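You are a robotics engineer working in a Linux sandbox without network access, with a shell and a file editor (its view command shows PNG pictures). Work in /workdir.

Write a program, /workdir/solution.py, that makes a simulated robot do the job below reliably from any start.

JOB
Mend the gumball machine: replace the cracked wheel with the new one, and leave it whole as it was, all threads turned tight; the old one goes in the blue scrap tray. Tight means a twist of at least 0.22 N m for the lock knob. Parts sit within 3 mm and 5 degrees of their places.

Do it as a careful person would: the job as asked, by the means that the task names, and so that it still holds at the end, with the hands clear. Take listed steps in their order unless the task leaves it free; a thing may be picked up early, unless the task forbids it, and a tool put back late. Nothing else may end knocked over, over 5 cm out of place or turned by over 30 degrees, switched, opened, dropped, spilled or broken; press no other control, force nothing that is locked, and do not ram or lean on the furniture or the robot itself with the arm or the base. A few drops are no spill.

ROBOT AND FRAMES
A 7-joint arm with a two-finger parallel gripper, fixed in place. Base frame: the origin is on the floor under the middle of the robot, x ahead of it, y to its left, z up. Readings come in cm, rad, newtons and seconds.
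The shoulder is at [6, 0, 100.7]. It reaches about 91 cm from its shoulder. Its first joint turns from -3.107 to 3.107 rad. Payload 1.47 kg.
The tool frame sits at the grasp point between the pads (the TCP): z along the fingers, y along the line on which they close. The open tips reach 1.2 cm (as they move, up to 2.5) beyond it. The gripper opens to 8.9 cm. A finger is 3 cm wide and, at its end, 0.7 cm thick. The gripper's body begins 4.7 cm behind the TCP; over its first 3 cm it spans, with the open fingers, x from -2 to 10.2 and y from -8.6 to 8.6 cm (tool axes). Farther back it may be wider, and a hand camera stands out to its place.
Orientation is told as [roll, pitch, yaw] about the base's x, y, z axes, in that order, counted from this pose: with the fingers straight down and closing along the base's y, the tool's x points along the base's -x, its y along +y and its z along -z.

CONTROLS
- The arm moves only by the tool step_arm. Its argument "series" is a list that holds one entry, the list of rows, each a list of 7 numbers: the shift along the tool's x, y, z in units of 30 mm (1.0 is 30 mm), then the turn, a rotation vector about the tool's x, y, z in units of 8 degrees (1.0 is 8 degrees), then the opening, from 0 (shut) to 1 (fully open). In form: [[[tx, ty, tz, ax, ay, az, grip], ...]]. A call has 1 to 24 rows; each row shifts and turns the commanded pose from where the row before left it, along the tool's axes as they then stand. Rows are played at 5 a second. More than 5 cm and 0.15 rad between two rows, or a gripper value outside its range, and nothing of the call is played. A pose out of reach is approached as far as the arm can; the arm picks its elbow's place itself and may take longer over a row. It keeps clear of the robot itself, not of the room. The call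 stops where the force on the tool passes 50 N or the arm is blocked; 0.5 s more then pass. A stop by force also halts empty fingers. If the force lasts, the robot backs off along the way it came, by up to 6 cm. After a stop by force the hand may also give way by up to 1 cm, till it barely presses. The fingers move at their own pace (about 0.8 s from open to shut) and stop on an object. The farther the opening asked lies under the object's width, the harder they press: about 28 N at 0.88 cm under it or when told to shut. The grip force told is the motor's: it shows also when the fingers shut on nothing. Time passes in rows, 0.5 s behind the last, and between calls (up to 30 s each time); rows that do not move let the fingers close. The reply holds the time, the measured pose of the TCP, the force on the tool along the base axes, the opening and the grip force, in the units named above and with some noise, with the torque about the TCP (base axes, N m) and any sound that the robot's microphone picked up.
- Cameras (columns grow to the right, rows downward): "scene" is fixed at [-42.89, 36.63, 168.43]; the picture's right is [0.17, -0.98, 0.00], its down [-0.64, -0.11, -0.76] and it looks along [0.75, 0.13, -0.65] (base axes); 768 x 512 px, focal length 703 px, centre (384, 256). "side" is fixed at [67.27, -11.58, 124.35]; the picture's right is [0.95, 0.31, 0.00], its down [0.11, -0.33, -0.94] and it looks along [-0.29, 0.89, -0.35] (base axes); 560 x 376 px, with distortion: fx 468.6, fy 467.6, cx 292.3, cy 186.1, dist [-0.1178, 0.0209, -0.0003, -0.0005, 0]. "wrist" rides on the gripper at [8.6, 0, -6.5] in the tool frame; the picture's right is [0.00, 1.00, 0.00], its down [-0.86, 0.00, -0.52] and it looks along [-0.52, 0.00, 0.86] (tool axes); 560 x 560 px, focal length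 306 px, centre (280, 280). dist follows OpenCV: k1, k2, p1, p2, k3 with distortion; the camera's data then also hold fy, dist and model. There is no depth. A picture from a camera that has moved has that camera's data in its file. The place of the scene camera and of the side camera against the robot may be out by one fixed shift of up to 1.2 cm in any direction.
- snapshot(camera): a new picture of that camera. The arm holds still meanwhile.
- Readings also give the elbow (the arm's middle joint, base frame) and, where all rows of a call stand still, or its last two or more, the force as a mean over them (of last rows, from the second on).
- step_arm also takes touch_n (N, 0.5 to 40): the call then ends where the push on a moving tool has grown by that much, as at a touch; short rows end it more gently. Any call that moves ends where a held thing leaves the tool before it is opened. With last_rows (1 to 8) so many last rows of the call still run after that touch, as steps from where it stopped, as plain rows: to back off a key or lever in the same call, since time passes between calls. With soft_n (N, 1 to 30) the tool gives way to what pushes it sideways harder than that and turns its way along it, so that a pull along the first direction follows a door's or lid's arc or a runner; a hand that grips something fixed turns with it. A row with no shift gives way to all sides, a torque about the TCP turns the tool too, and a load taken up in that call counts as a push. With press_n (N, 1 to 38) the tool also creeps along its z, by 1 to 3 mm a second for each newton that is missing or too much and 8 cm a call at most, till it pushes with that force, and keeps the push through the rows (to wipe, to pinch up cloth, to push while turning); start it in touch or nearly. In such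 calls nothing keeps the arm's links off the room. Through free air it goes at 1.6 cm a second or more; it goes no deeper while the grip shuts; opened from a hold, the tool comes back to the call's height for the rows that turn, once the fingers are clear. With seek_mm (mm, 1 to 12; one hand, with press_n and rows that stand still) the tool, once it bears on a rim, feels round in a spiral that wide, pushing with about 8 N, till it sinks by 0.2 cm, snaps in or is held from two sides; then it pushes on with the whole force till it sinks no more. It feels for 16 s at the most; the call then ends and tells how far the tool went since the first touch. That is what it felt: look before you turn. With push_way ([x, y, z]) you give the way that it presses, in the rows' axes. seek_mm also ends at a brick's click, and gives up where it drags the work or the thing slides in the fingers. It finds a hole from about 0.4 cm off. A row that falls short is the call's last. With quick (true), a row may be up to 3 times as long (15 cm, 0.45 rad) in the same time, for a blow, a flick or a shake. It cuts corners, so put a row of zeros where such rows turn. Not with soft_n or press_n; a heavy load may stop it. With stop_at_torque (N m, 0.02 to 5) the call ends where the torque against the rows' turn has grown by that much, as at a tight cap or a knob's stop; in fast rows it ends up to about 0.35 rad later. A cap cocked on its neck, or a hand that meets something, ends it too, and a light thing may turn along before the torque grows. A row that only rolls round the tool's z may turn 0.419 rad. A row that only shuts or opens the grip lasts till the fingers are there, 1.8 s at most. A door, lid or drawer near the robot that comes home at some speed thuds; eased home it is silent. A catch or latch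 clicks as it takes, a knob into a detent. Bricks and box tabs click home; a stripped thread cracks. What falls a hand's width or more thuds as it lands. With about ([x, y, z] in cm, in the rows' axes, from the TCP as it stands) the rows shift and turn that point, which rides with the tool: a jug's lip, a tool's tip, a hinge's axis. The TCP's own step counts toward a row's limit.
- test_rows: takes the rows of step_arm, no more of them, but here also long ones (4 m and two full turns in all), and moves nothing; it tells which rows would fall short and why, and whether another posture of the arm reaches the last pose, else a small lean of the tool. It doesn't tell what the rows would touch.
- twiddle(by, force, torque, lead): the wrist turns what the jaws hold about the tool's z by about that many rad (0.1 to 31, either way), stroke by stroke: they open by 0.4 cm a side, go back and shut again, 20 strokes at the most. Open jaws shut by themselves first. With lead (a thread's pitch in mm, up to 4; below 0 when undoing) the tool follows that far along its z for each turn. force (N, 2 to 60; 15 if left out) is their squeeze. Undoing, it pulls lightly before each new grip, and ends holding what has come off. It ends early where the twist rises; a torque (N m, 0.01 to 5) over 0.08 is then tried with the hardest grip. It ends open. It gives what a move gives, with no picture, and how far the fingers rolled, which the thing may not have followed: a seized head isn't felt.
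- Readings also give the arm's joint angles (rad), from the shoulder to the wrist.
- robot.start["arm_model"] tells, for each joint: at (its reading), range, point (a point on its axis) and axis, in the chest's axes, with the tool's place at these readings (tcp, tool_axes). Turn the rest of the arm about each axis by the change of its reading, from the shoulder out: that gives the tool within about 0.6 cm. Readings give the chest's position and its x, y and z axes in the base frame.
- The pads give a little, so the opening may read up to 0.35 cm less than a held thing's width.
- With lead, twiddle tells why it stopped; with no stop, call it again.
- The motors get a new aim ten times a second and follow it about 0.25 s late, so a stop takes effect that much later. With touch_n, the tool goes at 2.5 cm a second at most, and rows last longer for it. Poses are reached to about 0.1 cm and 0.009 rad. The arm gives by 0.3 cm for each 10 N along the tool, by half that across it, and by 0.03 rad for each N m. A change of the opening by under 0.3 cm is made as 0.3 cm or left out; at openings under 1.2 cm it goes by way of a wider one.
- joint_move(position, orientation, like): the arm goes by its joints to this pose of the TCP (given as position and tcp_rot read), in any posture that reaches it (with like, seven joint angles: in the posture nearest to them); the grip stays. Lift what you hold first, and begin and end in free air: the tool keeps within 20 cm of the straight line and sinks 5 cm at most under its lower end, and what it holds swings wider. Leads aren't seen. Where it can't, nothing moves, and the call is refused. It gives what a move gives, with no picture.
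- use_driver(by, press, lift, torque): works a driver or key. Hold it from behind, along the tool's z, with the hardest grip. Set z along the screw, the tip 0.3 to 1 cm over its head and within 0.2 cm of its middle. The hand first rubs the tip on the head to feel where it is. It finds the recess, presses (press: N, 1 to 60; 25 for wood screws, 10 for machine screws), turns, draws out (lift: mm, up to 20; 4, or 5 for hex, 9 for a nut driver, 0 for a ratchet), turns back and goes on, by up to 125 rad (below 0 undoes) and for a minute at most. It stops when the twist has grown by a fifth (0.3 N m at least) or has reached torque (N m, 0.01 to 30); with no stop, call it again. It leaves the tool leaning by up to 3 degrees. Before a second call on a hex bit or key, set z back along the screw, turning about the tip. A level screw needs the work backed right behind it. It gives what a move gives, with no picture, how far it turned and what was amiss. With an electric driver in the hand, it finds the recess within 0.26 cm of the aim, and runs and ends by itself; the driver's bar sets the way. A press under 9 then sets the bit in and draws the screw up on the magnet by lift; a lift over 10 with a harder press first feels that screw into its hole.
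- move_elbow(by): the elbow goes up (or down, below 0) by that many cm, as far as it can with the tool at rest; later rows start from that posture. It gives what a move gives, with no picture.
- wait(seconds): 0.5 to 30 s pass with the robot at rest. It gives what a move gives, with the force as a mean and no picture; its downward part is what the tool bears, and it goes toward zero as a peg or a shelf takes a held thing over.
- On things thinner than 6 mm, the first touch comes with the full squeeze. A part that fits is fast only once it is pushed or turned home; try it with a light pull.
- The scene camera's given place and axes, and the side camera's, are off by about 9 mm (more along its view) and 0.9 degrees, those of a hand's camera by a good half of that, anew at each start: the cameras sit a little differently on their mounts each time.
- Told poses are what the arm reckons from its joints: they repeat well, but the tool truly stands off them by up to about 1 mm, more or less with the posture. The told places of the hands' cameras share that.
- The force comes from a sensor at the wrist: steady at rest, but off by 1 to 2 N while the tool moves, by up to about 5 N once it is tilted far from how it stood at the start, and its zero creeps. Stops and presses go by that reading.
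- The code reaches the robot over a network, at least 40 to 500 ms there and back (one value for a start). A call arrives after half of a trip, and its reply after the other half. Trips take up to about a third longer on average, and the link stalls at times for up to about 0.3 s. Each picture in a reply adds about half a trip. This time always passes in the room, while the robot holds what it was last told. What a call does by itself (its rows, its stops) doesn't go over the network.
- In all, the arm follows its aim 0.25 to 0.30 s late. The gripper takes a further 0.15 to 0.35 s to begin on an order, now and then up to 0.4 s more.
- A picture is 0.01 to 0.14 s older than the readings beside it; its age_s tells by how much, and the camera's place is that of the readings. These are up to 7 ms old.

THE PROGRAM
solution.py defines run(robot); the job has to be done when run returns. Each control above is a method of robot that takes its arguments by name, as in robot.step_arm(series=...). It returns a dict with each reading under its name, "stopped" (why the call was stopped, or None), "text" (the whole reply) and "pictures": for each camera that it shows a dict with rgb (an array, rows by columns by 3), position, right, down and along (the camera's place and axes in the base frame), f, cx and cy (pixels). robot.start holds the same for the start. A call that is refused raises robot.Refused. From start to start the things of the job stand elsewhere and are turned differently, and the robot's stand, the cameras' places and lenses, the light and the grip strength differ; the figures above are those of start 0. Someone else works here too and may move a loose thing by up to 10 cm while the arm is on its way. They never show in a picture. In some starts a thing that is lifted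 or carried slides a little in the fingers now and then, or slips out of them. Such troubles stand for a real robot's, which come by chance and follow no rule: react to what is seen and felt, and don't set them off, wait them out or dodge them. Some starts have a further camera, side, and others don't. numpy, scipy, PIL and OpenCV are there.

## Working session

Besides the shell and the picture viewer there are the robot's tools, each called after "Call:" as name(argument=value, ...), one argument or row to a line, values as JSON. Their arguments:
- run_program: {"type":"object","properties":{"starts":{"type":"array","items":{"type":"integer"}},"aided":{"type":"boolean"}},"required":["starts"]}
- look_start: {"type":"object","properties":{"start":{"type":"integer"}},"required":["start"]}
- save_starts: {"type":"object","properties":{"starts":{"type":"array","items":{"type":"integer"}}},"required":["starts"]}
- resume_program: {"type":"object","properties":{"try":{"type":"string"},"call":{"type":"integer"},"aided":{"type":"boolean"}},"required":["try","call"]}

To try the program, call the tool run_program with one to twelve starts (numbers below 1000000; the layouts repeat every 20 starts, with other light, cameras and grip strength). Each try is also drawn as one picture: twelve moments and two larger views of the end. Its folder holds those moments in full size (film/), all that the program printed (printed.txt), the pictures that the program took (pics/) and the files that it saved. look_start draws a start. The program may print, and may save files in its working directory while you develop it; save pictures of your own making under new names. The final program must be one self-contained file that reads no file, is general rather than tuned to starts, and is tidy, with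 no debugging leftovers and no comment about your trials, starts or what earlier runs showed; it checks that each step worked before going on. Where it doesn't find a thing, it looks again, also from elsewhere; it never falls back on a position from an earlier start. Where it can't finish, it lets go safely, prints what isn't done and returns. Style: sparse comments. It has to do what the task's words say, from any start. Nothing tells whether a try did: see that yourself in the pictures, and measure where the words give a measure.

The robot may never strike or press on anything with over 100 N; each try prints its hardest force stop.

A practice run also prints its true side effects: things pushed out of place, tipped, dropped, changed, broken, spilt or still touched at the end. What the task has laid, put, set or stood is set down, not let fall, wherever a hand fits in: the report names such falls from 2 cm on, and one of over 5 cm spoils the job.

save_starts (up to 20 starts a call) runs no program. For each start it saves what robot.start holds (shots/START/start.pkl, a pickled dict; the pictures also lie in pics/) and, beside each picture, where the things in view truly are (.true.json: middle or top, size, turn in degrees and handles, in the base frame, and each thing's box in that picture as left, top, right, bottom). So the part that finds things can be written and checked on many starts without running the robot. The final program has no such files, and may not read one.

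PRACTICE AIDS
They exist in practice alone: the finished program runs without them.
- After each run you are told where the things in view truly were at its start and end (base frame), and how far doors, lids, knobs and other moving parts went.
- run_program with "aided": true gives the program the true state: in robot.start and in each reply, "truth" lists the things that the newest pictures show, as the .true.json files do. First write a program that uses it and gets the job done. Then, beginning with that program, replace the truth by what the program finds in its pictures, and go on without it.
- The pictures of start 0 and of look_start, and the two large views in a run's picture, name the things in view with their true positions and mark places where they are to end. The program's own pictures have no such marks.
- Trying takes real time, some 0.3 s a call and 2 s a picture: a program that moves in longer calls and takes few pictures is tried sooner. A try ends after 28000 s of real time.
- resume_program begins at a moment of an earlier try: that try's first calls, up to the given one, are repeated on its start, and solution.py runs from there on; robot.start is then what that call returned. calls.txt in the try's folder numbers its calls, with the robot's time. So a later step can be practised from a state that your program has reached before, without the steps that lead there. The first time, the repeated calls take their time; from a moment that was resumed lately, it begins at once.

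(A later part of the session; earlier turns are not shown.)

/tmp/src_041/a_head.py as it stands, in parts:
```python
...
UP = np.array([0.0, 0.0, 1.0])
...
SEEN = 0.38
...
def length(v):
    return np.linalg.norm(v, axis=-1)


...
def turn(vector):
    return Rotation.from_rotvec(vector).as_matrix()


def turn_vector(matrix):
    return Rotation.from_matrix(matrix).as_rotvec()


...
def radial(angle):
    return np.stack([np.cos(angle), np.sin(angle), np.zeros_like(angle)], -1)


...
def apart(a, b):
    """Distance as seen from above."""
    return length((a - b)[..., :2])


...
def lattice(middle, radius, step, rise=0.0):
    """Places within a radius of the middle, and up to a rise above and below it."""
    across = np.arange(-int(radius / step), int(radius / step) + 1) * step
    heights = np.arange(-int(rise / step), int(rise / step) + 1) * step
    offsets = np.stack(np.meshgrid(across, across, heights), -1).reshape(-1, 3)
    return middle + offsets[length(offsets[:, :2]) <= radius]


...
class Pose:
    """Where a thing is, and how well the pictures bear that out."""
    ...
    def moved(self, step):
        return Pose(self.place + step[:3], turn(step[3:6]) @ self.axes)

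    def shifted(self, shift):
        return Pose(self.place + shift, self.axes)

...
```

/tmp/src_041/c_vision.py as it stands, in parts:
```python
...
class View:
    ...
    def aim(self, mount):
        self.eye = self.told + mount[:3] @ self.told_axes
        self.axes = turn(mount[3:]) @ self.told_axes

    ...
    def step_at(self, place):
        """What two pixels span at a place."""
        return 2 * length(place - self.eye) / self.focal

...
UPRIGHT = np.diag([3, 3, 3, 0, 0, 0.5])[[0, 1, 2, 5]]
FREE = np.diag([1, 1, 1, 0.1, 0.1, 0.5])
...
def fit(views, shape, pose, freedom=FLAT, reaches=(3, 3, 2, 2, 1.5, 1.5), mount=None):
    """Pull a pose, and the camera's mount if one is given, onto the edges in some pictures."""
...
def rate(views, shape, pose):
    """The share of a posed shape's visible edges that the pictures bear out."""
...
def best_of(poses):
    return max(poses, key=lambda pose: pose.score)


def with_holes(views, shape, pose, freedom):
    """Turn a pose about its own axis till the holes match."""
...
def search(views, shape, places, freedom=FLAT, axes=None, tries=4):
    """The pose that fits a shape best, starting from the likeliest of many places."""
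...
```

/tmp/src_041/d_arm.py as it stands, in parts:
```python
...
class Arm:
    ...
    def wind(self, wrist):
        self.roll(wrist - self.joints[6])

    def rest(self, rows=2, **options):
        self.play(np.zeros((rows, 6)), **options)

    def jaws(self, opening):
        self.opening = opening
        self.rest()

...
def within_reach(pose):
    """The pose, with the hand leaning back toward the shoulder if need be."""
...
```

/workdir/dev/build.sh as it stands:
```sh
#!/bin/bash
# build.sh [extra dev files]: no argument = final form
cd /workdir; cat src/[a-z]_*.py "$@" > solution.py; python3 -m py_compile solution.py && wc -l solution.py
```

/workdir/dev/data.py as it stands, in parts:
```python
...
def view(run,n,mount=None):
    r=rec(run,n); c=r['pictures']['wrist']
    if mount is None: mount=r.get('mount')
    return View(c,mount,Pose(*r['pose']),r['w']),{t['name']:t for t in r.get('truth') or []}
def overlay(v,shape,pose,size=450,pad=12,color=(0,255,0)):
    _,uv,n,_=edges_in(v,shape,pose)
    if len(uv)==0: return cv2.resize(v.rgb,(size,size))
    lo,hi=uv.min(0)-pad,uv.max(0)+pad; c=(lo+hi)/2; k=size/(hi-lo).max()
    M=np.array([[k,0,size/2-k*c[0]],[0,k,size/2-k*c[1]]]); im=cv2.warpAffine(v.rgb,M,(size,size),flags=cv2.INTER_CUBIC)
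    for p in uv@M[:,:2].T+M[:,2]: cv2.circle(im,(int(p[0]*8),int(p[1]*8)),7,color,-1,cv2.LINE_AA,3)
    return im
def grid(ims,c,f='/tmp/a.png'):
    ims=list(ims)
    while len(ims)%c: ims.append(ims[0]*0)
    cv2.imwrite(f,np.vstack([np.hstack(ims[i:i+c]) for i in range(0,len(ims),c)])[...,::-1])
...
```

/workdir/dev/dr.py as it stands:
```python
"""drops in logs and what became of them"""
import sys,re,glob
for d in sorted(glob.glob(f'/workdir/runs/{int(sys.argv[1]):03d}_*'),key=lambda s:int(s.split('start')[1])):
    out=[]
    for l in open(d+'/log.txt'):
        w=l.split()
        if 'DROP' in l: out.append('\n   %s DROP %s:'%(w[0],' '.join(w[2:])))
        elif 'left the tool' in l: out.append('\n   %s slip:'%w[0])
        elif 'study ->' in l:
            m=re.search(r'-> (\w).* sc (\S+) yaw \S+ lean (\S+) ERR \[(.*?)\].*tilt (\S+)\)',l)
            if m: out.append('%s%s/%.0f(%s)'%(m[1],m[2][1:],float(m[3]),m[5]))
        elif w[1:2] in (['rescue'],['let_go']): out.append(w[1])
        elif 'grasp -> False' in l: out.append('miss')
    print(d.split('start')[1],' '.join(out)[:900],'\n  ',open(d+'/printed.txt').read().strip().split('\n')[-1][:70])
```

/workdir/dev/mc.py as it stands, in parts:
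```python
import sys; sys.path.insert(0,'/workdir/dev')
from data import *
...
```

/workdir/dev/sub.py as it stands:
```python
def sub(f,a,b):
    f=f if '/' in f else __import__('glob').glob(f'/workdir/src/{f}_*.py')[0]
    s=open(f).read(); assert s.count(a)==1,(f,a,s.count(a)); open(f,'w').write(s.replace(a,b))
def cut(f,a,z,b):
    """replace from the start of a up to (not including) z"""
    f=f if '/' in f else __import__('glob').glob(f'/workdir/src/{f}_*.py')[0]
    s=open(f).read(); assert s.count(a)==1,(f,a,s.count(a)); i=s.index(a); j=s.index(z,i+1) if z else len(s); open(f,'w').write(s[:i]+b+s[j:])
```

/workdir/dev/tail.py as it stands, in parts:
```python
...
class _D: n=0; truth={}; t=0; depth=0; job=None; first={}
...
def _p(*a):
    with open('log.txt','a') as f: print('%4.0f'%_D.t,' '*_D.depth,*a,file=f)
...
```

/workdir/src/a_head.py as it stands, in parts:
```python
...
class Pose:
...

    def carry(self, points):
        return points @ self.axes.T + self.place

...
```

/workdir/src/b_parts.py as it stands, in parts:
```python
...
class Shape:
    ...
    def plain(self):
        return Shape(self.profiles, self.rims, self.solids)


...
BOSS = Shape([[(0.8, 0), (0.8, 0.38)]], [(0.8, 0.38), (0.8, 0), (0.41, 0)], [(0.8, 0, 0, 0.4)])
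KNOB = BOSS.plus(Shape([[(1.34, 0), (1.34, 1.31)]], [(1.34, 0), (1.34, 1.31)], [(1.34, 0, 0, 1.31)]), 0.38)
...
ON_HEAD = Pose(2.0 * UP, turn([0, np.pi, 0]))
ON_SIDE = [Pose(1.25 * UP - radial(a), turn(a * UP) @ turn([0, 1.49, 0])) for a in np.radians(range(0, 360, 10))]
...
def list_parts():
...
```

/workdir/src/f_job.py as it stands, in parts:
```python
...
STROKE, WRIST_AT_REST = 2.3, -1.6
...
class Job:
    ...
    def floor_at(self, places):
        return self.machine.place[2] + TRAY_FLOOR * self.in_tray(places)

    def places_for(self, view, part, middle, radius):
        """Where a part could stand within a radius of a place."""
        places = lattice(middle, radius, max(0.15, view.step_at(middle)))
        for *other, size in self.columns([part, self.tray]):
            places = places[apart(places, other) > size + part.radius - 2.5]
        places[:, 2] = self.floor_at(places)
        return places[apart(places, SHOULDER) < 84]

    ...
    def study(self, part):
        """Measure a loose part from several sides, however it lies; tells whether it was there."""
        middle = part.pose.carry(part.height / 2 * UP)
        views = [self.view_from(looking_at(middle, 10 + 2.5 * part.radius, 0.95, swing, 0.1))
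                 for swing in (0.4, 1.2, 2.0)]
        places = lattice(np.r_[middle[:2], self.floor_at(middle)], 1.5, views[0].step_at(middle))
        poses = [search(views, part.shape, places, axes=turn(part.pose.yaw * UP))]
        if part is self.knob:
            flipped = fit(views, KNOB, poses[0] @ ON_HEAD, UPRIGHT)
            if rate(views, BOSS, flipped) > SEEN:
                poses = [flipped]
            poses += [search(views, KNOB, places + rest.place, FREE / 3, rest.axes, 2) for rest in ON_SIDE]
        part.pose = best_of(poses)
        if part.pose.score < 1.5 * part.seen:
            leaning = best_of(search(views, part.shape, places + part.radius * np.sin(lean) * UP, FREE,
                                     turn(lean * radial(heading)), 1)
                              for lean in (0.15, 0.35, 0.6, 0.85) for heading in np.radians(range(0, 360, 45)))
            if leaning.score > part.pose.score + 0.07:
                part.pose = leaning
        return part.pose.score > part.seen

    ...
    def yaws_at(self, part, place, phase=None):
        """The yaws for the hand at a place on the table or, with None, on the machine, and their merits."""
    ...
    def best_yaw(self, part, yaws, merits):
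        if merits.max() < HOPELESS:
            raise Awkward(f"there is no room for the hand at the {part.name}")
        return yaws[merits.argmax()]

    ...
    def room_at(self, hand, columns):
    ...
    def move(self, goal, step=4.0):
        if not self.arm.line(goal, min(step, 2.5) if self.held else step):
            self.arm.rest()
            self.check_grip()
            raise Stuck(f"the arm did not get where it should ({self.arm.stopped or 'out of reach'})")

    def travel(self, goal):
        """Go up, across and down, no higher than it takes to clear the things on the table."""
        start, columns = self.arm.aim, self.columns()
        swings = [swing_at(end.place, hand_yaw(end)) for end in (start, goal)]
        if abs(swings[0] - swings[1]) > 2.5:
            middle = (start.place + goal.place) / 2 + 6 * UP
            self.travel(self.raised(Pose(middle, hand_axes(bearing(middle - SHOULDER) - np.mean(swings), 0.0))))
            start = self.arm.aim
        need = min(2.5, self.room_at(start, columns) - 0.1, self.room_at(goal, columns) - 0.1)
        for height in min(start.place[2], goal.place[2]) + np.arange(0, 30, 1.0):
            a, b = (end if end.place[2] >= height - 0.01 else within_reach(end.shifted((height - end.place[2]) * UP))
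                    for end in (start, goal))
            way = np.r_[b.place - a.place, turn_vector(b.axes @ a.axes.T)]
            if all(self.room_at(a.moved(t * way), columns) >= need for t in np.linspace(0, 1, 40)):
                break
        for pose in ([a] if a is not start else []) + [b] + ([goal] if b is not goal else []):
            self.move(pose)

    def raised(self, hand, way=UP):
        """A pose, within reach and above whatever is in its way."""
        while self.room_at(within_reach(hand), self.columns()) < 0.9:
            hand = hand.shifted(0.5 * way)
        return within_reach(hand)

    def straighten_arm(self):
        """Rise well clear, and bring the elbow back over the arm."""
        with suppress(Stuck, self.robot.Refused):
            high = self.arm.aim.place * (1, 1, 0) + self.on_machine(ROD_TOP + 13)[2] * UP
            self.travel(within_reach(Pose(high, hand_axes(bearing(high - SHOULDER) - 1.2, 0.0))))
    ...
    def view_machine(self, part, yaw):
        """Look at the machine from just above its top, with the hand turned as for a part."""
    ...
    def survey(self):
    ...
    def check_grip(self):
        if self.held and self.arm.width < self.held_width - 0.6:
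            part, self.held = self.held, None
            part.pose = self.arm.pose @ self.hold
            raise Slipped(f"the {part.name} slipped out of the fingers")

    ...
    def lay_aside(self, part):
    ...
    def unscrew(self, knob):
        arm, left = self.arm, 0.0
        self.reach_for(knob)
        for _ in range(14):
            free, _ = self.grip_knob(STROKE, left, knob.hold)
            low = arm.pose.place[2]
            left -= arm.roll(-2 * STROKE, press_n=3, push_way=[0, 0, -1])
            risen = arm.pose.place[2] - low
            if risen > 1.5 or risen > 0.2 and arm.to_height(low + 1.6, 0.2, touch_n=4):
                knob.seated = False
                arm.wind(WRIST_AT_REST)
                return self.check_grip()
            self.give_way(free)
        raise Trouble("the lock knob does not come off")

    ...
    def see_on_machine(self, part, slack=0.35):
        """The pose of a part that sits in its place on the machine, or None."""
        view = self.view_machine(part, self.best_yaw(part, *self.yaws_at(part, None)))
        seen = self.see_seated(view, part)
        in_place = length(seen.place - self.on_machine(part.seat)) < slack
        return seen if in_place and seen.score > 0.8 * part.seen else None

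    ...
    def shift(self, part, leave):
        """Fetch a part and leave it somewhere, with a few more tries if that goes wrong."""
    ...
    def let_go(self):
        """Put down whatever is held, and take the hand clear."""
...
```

```bash
cd /workdir; cp -r src /tmp/src_043; python3 - <<'E'
import sys; sys.path.insert(0,'dev'); from sub import *
sub('a','''    def carry(self, points):''','''    def toward(self, other, share):
        return self.moved(share * np.r_[other.place - self.place, turn_vector(other.axes @ self.axes.T)])

    def carry(self, points):''')
cut('f','''        need = min(2.5, self.room_at(start''','''    def raised(''','''        need = min(2.5, self.room_at(start, columns) - 0.1, self.room_at(goal, columns) - 0.1)

        def clear(a, b):
            return all(self.room_at(a.toward(b, share), columns) >= need for share in np.linspace(0, 1, 40))

        for height in min(start.place[2], goal.place[2]) + np.arange(0, 30, 1.0):
            a, b = (end if end.place[2] >= height - 0.01 else within_reach(end.shifted((height - end.place[2]) * UP))
                    for end in (start, goal))
            if clear(a, b):
                break
        if self.held:
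            level = [a.toward(b, share) for share in np.linspace(0, 1, 9)]
            a = a if a is start else next((pose for pose in level[::-1] if clear(start, pose)), a)
            b = b if b is goal else next((pose for pose in level[level.index(a) if a in level else 0:]
                                          if clear(pose, goal)), b)
        for pose in dict.fromkeys((a, b, goal)):
            if pose is not start:
                self.move(pose)

''')
sub('f','''                arm.wind(WRIST_AT_REST)
                return self.check_grip()''','''                return self.check_grip()''')
sub('f','''apart(places, other) > size + part.radius - 2.5]''','''apart(places, other) > min(size + part.radius - 2.5, max(size, part.radius))]''')
E
grep -n "def travel" -A32 src/f_job.py; cat dev/sub.py
```

```text
289:    def travel(self, goal):
290-        """Go up, across and down, no higher than it takes to clear the things on the table."""
291-        start, columns = self.arm.aim, self.columns()
292-        swings = [swing_at(end.place, hand_yaw(end)) for end in (start, goal)]
293-        if abs(swings[0] - swings[1]) > 2.5:
294-            middle = (start.place + goal.place) / 2 + 6 * UP
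295-            self.travel(self.raised(Pose(middle, hand_axes(bearing(middle - SHOULDER) - np.mean(swings), 0.0))))
296-            start = self.arm.aim
297-        need = min(2.5, self.room_at(start, columns) - 0.1, self.room_at(goal, columns) - 0.1)
298-
299-        def clear(a, b):
300-            return all(self.room_at(a.toward(b, share), columns) >= need for share in np.linspace(0, 1, 40))
301-
302-        for height in min(start.place[2], goal.place[2]) + np.arange(0, 30, 1.0):
303-            a, b = (end if end.place[2] >= height - 0.01 else within_reach(end.shifted((height - end.place[2]) * UP))
304-                    for end in (start, goal))
305-            if clear(a, b):
306-                break
307-        if self.held:
308-            level = [a.toward(b, share) for share in np.linspace(0, 1, 9)]
309-            a = a if a is start else next((pose for pose in level[::-1] if clear(start, pose)), a)
310-            b = b if b is goal else next((pose for pose in level[level.index(a) if a in level else 0:]
311-                                          if clear(pose, goal)), b)
312-        for pose in dict.fromkeys((a, b, goal)):
313-            if pose is not start:
314-                self.move(pose)
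315-
316-    def raised(self, hand, way=UP):
317-        """A pose, within reach and above whatever is in its way."""
318-        while self.room_at(within_reach(hand), self.columns()) < 0.9:
319-            hand = hand.shifted(0.5 * way)
320-        return within_reach(hand)
321-
def sub(f,a,b):
    f=f if '/' in f else __import__('glob').glob(f'/workdir/src/{f}_*.py')[0]
    s=open(f).read(); assert s.count(a)==1,(f,a,s.count(a)); open(f,'w').write(s.replace(a,b))
def cut(f,a,z,b):
    """replace from the start of a up to (not including) z"""
    f=f if '/' in f else __import__('glob').glob(f'/workdir/src/{f}_*.py')[0]
    s=open(f).read(); assert s.count(a)==1,(f,a,s.count(a)); i=s.index(a); j=s.index(z,i+1) if z else len(s); open(f,'w').write(s[:i]+b+s[j:])
```

```bash
cd /workdir; python3 - <<'E'
import sys; sys.path.insert(0,'dev'); from sub import *
cut('f','''        if self.held:
            level = ''','''        for pose in dict.fromkeys''','''        a = cut_corner(start, a, b)
        b = cut_corner(goal, b, a)
''')
sub('f','''        for height in min(start.place[2], goal.place[2])''','''        def cut_corner(end, corner, other):
            nearer = (corner.toward(other, share) for share in np.linspace(0.9, 0.1, 9))
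            return next((pose for pose in nearer if self.held and corner is not end and clear(end, pose)), corner)

        for height in min(start.place[2], goal.place[2])''')
cut('f','''        places = lattice(np.r_[middle[:2], self.floor_at(middle)], 1.5''','''        return part.pose.score > part.seen''','''        foot = np.r_[middle[:2], self.floor_at(middle)]
        places = lattice(foot, max(1.5, 0.65 * part.radius), views[0].step_at(middle))
        poses = [search(views, part.shape, places, axes=turn(part.pose.yaw * UP))]
        if part is self.knob:
            flipped = fit(views, KNOB, poses[0] @ ON_HEAD, UPRIGHT)
            if rate(views, BOSS, flipped) > SEEN:
                poses = [flipped]
            poses += [search(views, KNOB, places + rest.place, FREE / 3, rest.axes, 2) for rest in ON_SIDE]
        part.pose = best_of(poses)
        if part.pose.score < 1.5 * part.seen:
            leaning = best_of(search(views, part.shape, places + part.radius * np.sin(lean) * UP, FREE,
                                     turn(lean * radial(heading)), 1)
                              for lean in (0.15, 0.35, 0.6, 0.85) for heading in np.radians(range(0, 360, 45)))
            leaning = with_holes(views, part.shape, fit(views, part.shape.plain(), leaning, FREE), FREE)
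            if leaning.score > part.pose.score + 0.07:
                part.pose = leaning
''')
E
grep -n "DROP\|study\|hunt\|look s" runs/043_*start61/log.txt | sed -n '/DROP/,$p' | cut -c1-220 | head -40
```

```text
75: 251   DROP baffle plate off rod 14.5 h 20.5
77: 258   hunt baffle plate
78: 261      look s17 [ 40.79  49.99 101.34] j [ 0.5  0.5  0.7  1.4 -0.4  1.3 -2.4]
79: 266      look s18 [ 42.47  60.   101.27] j [ 0.8  0.6  0.5  1.1 -0.4  1.2 -1.2]
80: 271      look s19 [ 33.45  48.23 101.28] j [ 0.4  0.3  0.8  1.7 -0.3  1.2 -2.4]
81: 274      look s20 [ 26.68  37.8  101.3 ] j [ 0.3 -0.2  0.7  2.1  0.1  1.2 -2. ]
82: 274    study [49.98 54.52 73.96] sc 0.24 yaw -11 lean 0.0 ERR [1.58 1.02 0.46] (true yaw -14.0 tilt 16)
83: 278       look s21 [47.82 53.4  85.46] j [ 0.5  0.9  0.6  1.3 -0.6  1.1 -2.4]
84: 281       look s22 [47.55 55.27 85.51] j [ 0.7  0.9  0.4  1.2 -0.5  1.1 -1.6]
85: 284       look s23 [48.84 56.73 85.51] j [ 0.8  0.9  0.3  1.2 -0.4  1.  -0.9]
86: 284    study -> False baffle plate [48.9  53.4  73.96] sc 0.23 yaw -11 lean 0.0 ERR [ 0.5  -0.1   0.46] (true yaw -14.0 tilt 16) mid [48.9  53.4  74.81]
87: 284    study [61.95 37.91 73.96] sc 0.43 yaw 25 lean 0.0 ERR [ 13.55 -15.59   0.46] (true yaw -14.0 tilt 16)
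88: 297       look s24 [59.54 37.5  85.57] j [ 0.2  0.7  0.5  1.4 -0.5  1.  -2.5]
89: 303       look s25 [59.86 39.29 85.43] j [ 0.4  0.8  0.4  1.2 -0.4  1.1 -1.7]
90: 307       look s26 [61.55 40.35 85.46] j [ 0.5  0.8  0.2  1.2 -0.3  1.1 -0.9]
91: 307    study -> False baffle plate [62.72 38.73 73.96] sc 0.09 yaw 62 lean 0.0 ERR [ 14.32 -14.77   0.46] (true yaw -14.0 tilt 16) mid [62.72 38.73 74.81]
92: 319      look s27 [ 43.41  23.19 101.31] j [ 0.2 -0.2  0.4  2.1  0.   1.1 -2.6]
93: 325      look s28 [ 47.73  61.5  101.24] j [ 0.7  0.7  0.4  1.2 -0.5  0.9 -1.3]
```

```bash
cd /workdir; cat > dev/st.py <<'E'
"""re-run study on recorded looks: st.py run n partname x y"""
import sys; sys.path.insert(0,'dev'); from data import *
def restudy(run,n,name,guess,yaw=0):
    vs=[view(run,n+k) for k in range(3)]; it=iter(v for v,_ in vs)
    j=Job.__new__(Job); j.parts=list_parts(); j.knob,j.lid,j.globe,j.baffle,j.old,j.new=j.parts
    j.machine=Pose(rec(run,n)['machine']); j.tray=Pose(np.zeros(3)); j.view_from=lambda h:next(it)
    p=[p for p in j.parts if p.name==name][0]; p.pose=Pose(np.r_[guess,j.machine.place[2]],turn(np.radians(yaw)*UP))
    t=time.time(); ok=j.study(p); tr=vs[-1][1].get({'lid':'globe lid','globe':'clear globe'}.get(name,name),{})
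    print(run,n,name,ok,p.pose.place,'sc %.2f lean %.0f yaw %.0f'%(p.pose.score,np.degrees(p.pose.lean),np.degrees(p.pose.yaw)),'true',tr.get('centre'),tr.get('tilt'),tr.get('yaw'),'%.1fs'%(time.time()-t))
    return [v for v,_ in vs],p
if __name__=='__main__':
    vs,p=restudy(sys.argv[1],int(sys.argv[2]),sys.argv[3],np.array(sys.argv[4:6],float))
    grid([overlay(v,p.shape,p.pose,350) for v in vs],3)
E
python3 dev/st.py 43_61 21 "baffle plate" 49.98 54.52; python3 dev/dr.py 43 | cut -c1-200
```

```text
43_61 21 baffle plate True [48.25 53.33 75.03] sc 0.74 lean 17 yaw -13 true [48.4, 53.5, 75.9] 16 -14.0 5.6s
61 
   251 DROP baffle plate off rod 14.5 h 20.5: F.23/0(16) F.09/0(16) let_go 
   Stopped: the baffle plate is not to be seen. Not done: take the baffle
63 
   374 DROP baffle plate off rod 19.0 h 12.7: T.77/0(0) 
   412 DROP baffle plate off rod 14.3 h 9.4: T.80/0(0) 
   585 DROP lock knob off rod 24.7 h 13.0: T.67/0(0) 
   624 DROP lock knob off rod 24.7 h 8.3: T.69/0(0) 
   The machine is mended.
65 
   216 DROP globe off rod 16.1 h 20.0: F.22/0(99) F.17/0(99) F.15/0(100) F.06/0(100) F.16/0(100) let_go 
   Stopped: the globe is not to be seen. Not done: take the globe off; ta
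66 
   144 slip: F.27/87(85) F.20/85(85) F.13/86(85) F.21/85(85) F.22/86(85) F.12/86(85) F.26/17(85) F.18/85(85) F.23/85(85) F.18/85(85) F.22/85(85) F.26/86(85) F.13/85(85) F.22/85(85) let_go 
   Stopped: the lock knob is not to be seen. Not done: take the lock knob
68 
   205 DROP lid off rod 14.0 h 20.5: T.83/0(0) 
   250 DROP lid off rod 22.6 h 4.3: T.83/0(0) 
   370 DROP baffle plate off rod 1.1 h 20.7: miss miss miss let_go miss miss miss let_go 
   Stopped: the baffle plate could not be gripped. Not done: take the baf
69 
   217 DROP globe off rod 15.9 h 16.1: F.07/0(121) T.30/0(121) miss miss F.09/0(100) F.10/0(100) let_go F.10/0(100) F.13/0(100) let_go 
   Stopped: the globe is not to be seen. Not done: take the globe off; ta
72 
   232 DROP globe off rod 9.4 h 21.7: T.39/0(0) 
   320 DROP baffle plate off rod 12.5 h 14.7: T.72/0(0) 
   556 DROP globe off rod 17.6 h 20.4: T.29/0(121) T.29/0(121) rescue 
   614 slip: 
   TypeError: <lambda>() takes 3 positional arguments but 4 were given
75 
   179 slip: T.58/86(85) rescue 
   TypeError: <lambda>() takes 3 positional arguments but 4 were given
78 
   184 DROP lid off rod 7.2 h 20.6: F.12/0(180) F.10/0(180) let_go 
   Stopped: the lid is not to be seen. Not done: take the lid off; take t
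79 
   249 DROP globe off rod 15.8 h 20.0: F.10/0(80) F.16/0(80) F.17/0(80) let_go 
   Stopped: the globe is not to be seen. Not done: take the globe off; ta
```

```bash
cd /workdir; sed -n '/DROP baffle/,$p' runs/043_*start68/log.txt | cut -c1-200 | head -24; tail -12 runs/043_*start68/printed.txt | cut -c1-200
```

```text
 370   DROP baffle plate off rod 1.1 h 20.7
 374     > [47.9, 29.62, 98.01] F [-0.9, -0.6, -0.9] w 0.0  heard: thud, thud
 375  recover baffle plate
 382     look s31 [43.52 29.71 99.98] j [ 0.5 -0.2  0.3  2.4 -0.7  0.7 -1.7]
 382   note_machine -> True [49.4  28.98 73.92] sc 0.66 yaw 0 lean 0.0 ERR [-0.05  0.03 -0.08] (true yaw -44.0 tilt 0)
 382   see_seated -> baffle plate [49.5  28.98 80.32] sc 0.34 yaw -13 lean 0.0 ERR [121.7  -67.12  80.32] (true yaw -151.0 tilt 180)
 382  take baffle plate
 385     look s32 [43.52 29.7  99.98] j [ 0.5 -0.2  0.3  2.4 -0.7  0.7 -1.7]
 385   note_machine -> True [49.4  28.99 73.92] sc 0.65 yaw 0 lean 0.0 ERR [-0.05  0.03 -0.08] (true yaw -44.0 tilt 0)
 385   see_seated -> baffle plate [49.02 28.99 81.26] sc 0.37 yaw -45 lean 0.0 ERR [121.22 -67.11  81.26] (true yaw -151.0 tilt 180)
 398   grasp -> False w 3.18 F [-0.8 -1.  -0.8] hold [ 1.6  -0.    3.06] g 23.5
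 404     look s33 [ 43.53  29.63 100.05] j [ 0.5 -0.2  0.3  2.4 -0.7  0.7 -1.7]
 404   note_machine -> True [49.41 28.99 73.92] sc 0.67 yaw 0 lean 0.0 ERR [-0.04  0.03 -0.08] (true yaw -44.0 tilt 0)
 404   see_seated -> baffle plate [48.98 29.01 81.31] sc 0.35 yaw -45 lean 0.0 ERR [121.18 -67.09  81.31] (true yaw -151.0 tilt 180)
 418   grasp -> False w 3.18 F [-0.9 -1.  -1. ] hold [ 1.6  -0.    3.06] g 23.5
 424     look s34 [ 43.53  29.66 100.02] j [ 0.5 -0.2  0.3  2.4 -0.7  0.7 -1.7]
 424   note_machine -> True [49.42 28.99 73.92] sc 0.67 yaw 0 lean 0.0 ERR [-0.03  0.03 -0.08] (true yaw -44.0 tilt 0)
 424   see_seated -> baffle plate [49.02 28.99 81.29] sc 0.35 yaw 43 lean 0.0 ERR [121.22 -67.11  81.29] (true yaw -151.0 tilt 180)
 438   grasp -> False w 3.18 F [-0.7 -0.8 -0.8] hold [ 1.6  -0.    3.06] g 23.5
 441  let_go 
 442  take baffle plate
 445     look s35 [ 43.57  29.64 100.03] j [ 0.5 -0.2  0.3  2.4 -0.7  0.7 -1.7]
 445   note_machine -> True [49.41 29.   73.92] sc 0.65 yaw 0 lean 0.0 ERR [-0.03  0.04 -0.08] (true yaw -44.0 tilt 0)
 445   see_seated -> baffle plate [49.03 28.99 81.28] sc 0.34 yaw -45 lean 0.0 ERR [121.23 -67.11  81.28] (true yaw -151.0 tilt 180)
Once more, as the lid slipped out of the fingers.
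Once more, as the lid slipped out of the fingers.
Once more, as the baffle plate slipped out of the fingers.
Once more, as the baffle plate could not be gripped.
Stopped: the baffle plate could not be gripped. Not done: take the baffle plate off; lay the cracked wheel in the tray; fit the new wheel; fit the baffle plate; fit the globe; fit the lid; start.
```

```bash
cd /workdir; python3 - <<'E'
import glob,re,collections,numpy as np
S=collections.defaultdict(list)
for f in glob.glob('runs/04[1-3]_*/log.txt'):
    for l in open(f):
        m=re.search(r'see_seated -> (\D+) \[(.*?)\] sc (\S+).*ERR \[(.*?)\]',l)
        if m:
            e=np.array(m[4].split(),float)
            if np.hypot(*e[:2])<1: S[m[1]].append(float(m[3]))
for k,v in S.items(): print(k,len(v),np.round(np.sort(v)[:6],2),np.median(v))
E
```

```text
baffle plate 76 [0.65 0.65 0.65 0.69 0.69 0.7 ] 0.78
cracked wheel 24 [0.67 0.68 0.69 0.7  0.7  0.7 ] 0.71
new wheel 50 [0.02 0.04 0.04 0.34 0.41 0.53] 0.72
globe 22 [0.39 0.39 0.42 0.43 0.45 0.46] 0.515
lid 22 [0.64 0.65 0.66 0.66 0.67 0.68] 0.69
```

```bash
cd /workdir; python3 - <<'E'
import sys; sys.path.insert(0,'dev'); from sub import *
sub('f','''        return seen if in_place and seen.score > 0.8 * part.seen else None''','''        return seen if in_place and seen.score > 1.15 * part.seen else None''')
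E
cat > dev/t4.py <<'E'

# drop bench: knob and lid, carried to and fro
class _B: left=None; rng=None
_line=Arm.line
def line(s,goal,*a,**k):
    j=_D.job
    if j and j.held and _B.left is not None and s.opening==0 and not j.held.seated and not j.held.fallen:
        L=length(goal.place-s.aim.place)
        if L>_B.left:
            _line(s,s.aim.toward(goal,_B.left/L),*a,**k); _B.left=None
            p=(s.pose@j.hold).place-j.machine.place
            _p('DROP',j.held.name,'off rod %.1f h %.1f'%(length(p[:2]),p[2]))
            s.jaws(j.held.opening); s.jaws(0.0); s.stopped='dropped'; s.aim=s.pose
            return False
        _B.left-=L
    return _line(s,goal,*a,**k)
Arm.line=line
def run(robot):
    j=Job(robot); j.survey(); _B.rng=np.random.default_rng(int(abs(j.machine.place[0])*1e5)%100000)
    for part,trips in ((j.knob,3),(j.lid,2)):
        try:
            for k in range(trips):
                armed=[True]
                def leave(p):
                    if armed.pop() if armed else False: _B.left=_B.rng.uniform(4,22)
                    if k and _B.left: j.view_machine(p,j.best_yaw(p,*j.yaws_at(p,None)))
                    j.lay_aside(p); _B.left=None
                j.shift(part,leave)
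            _p('DONE',part.name)
        except Trouble as t:
            _B.left=None; print('FAILED',part.name,t); _p('FAILED',part.name,t); j.let_go()
            if part.seated: return
    print('end')
E
python3 - <<'E'
import sys; sys.path.insert(0,'/workdir/dev'); from sub import *
sub('/workdir/dev/dr.py',"""        elif 'grasp -> False' in l""","""        elif w[1:2] in (['FAILED'],): out.append(' '.join(w[1:]))
        elif 'grasp -> False' in l""")
E
dev/build.sh dev/tail.py dev/t4.py
```

```text
1717 solution.py
```

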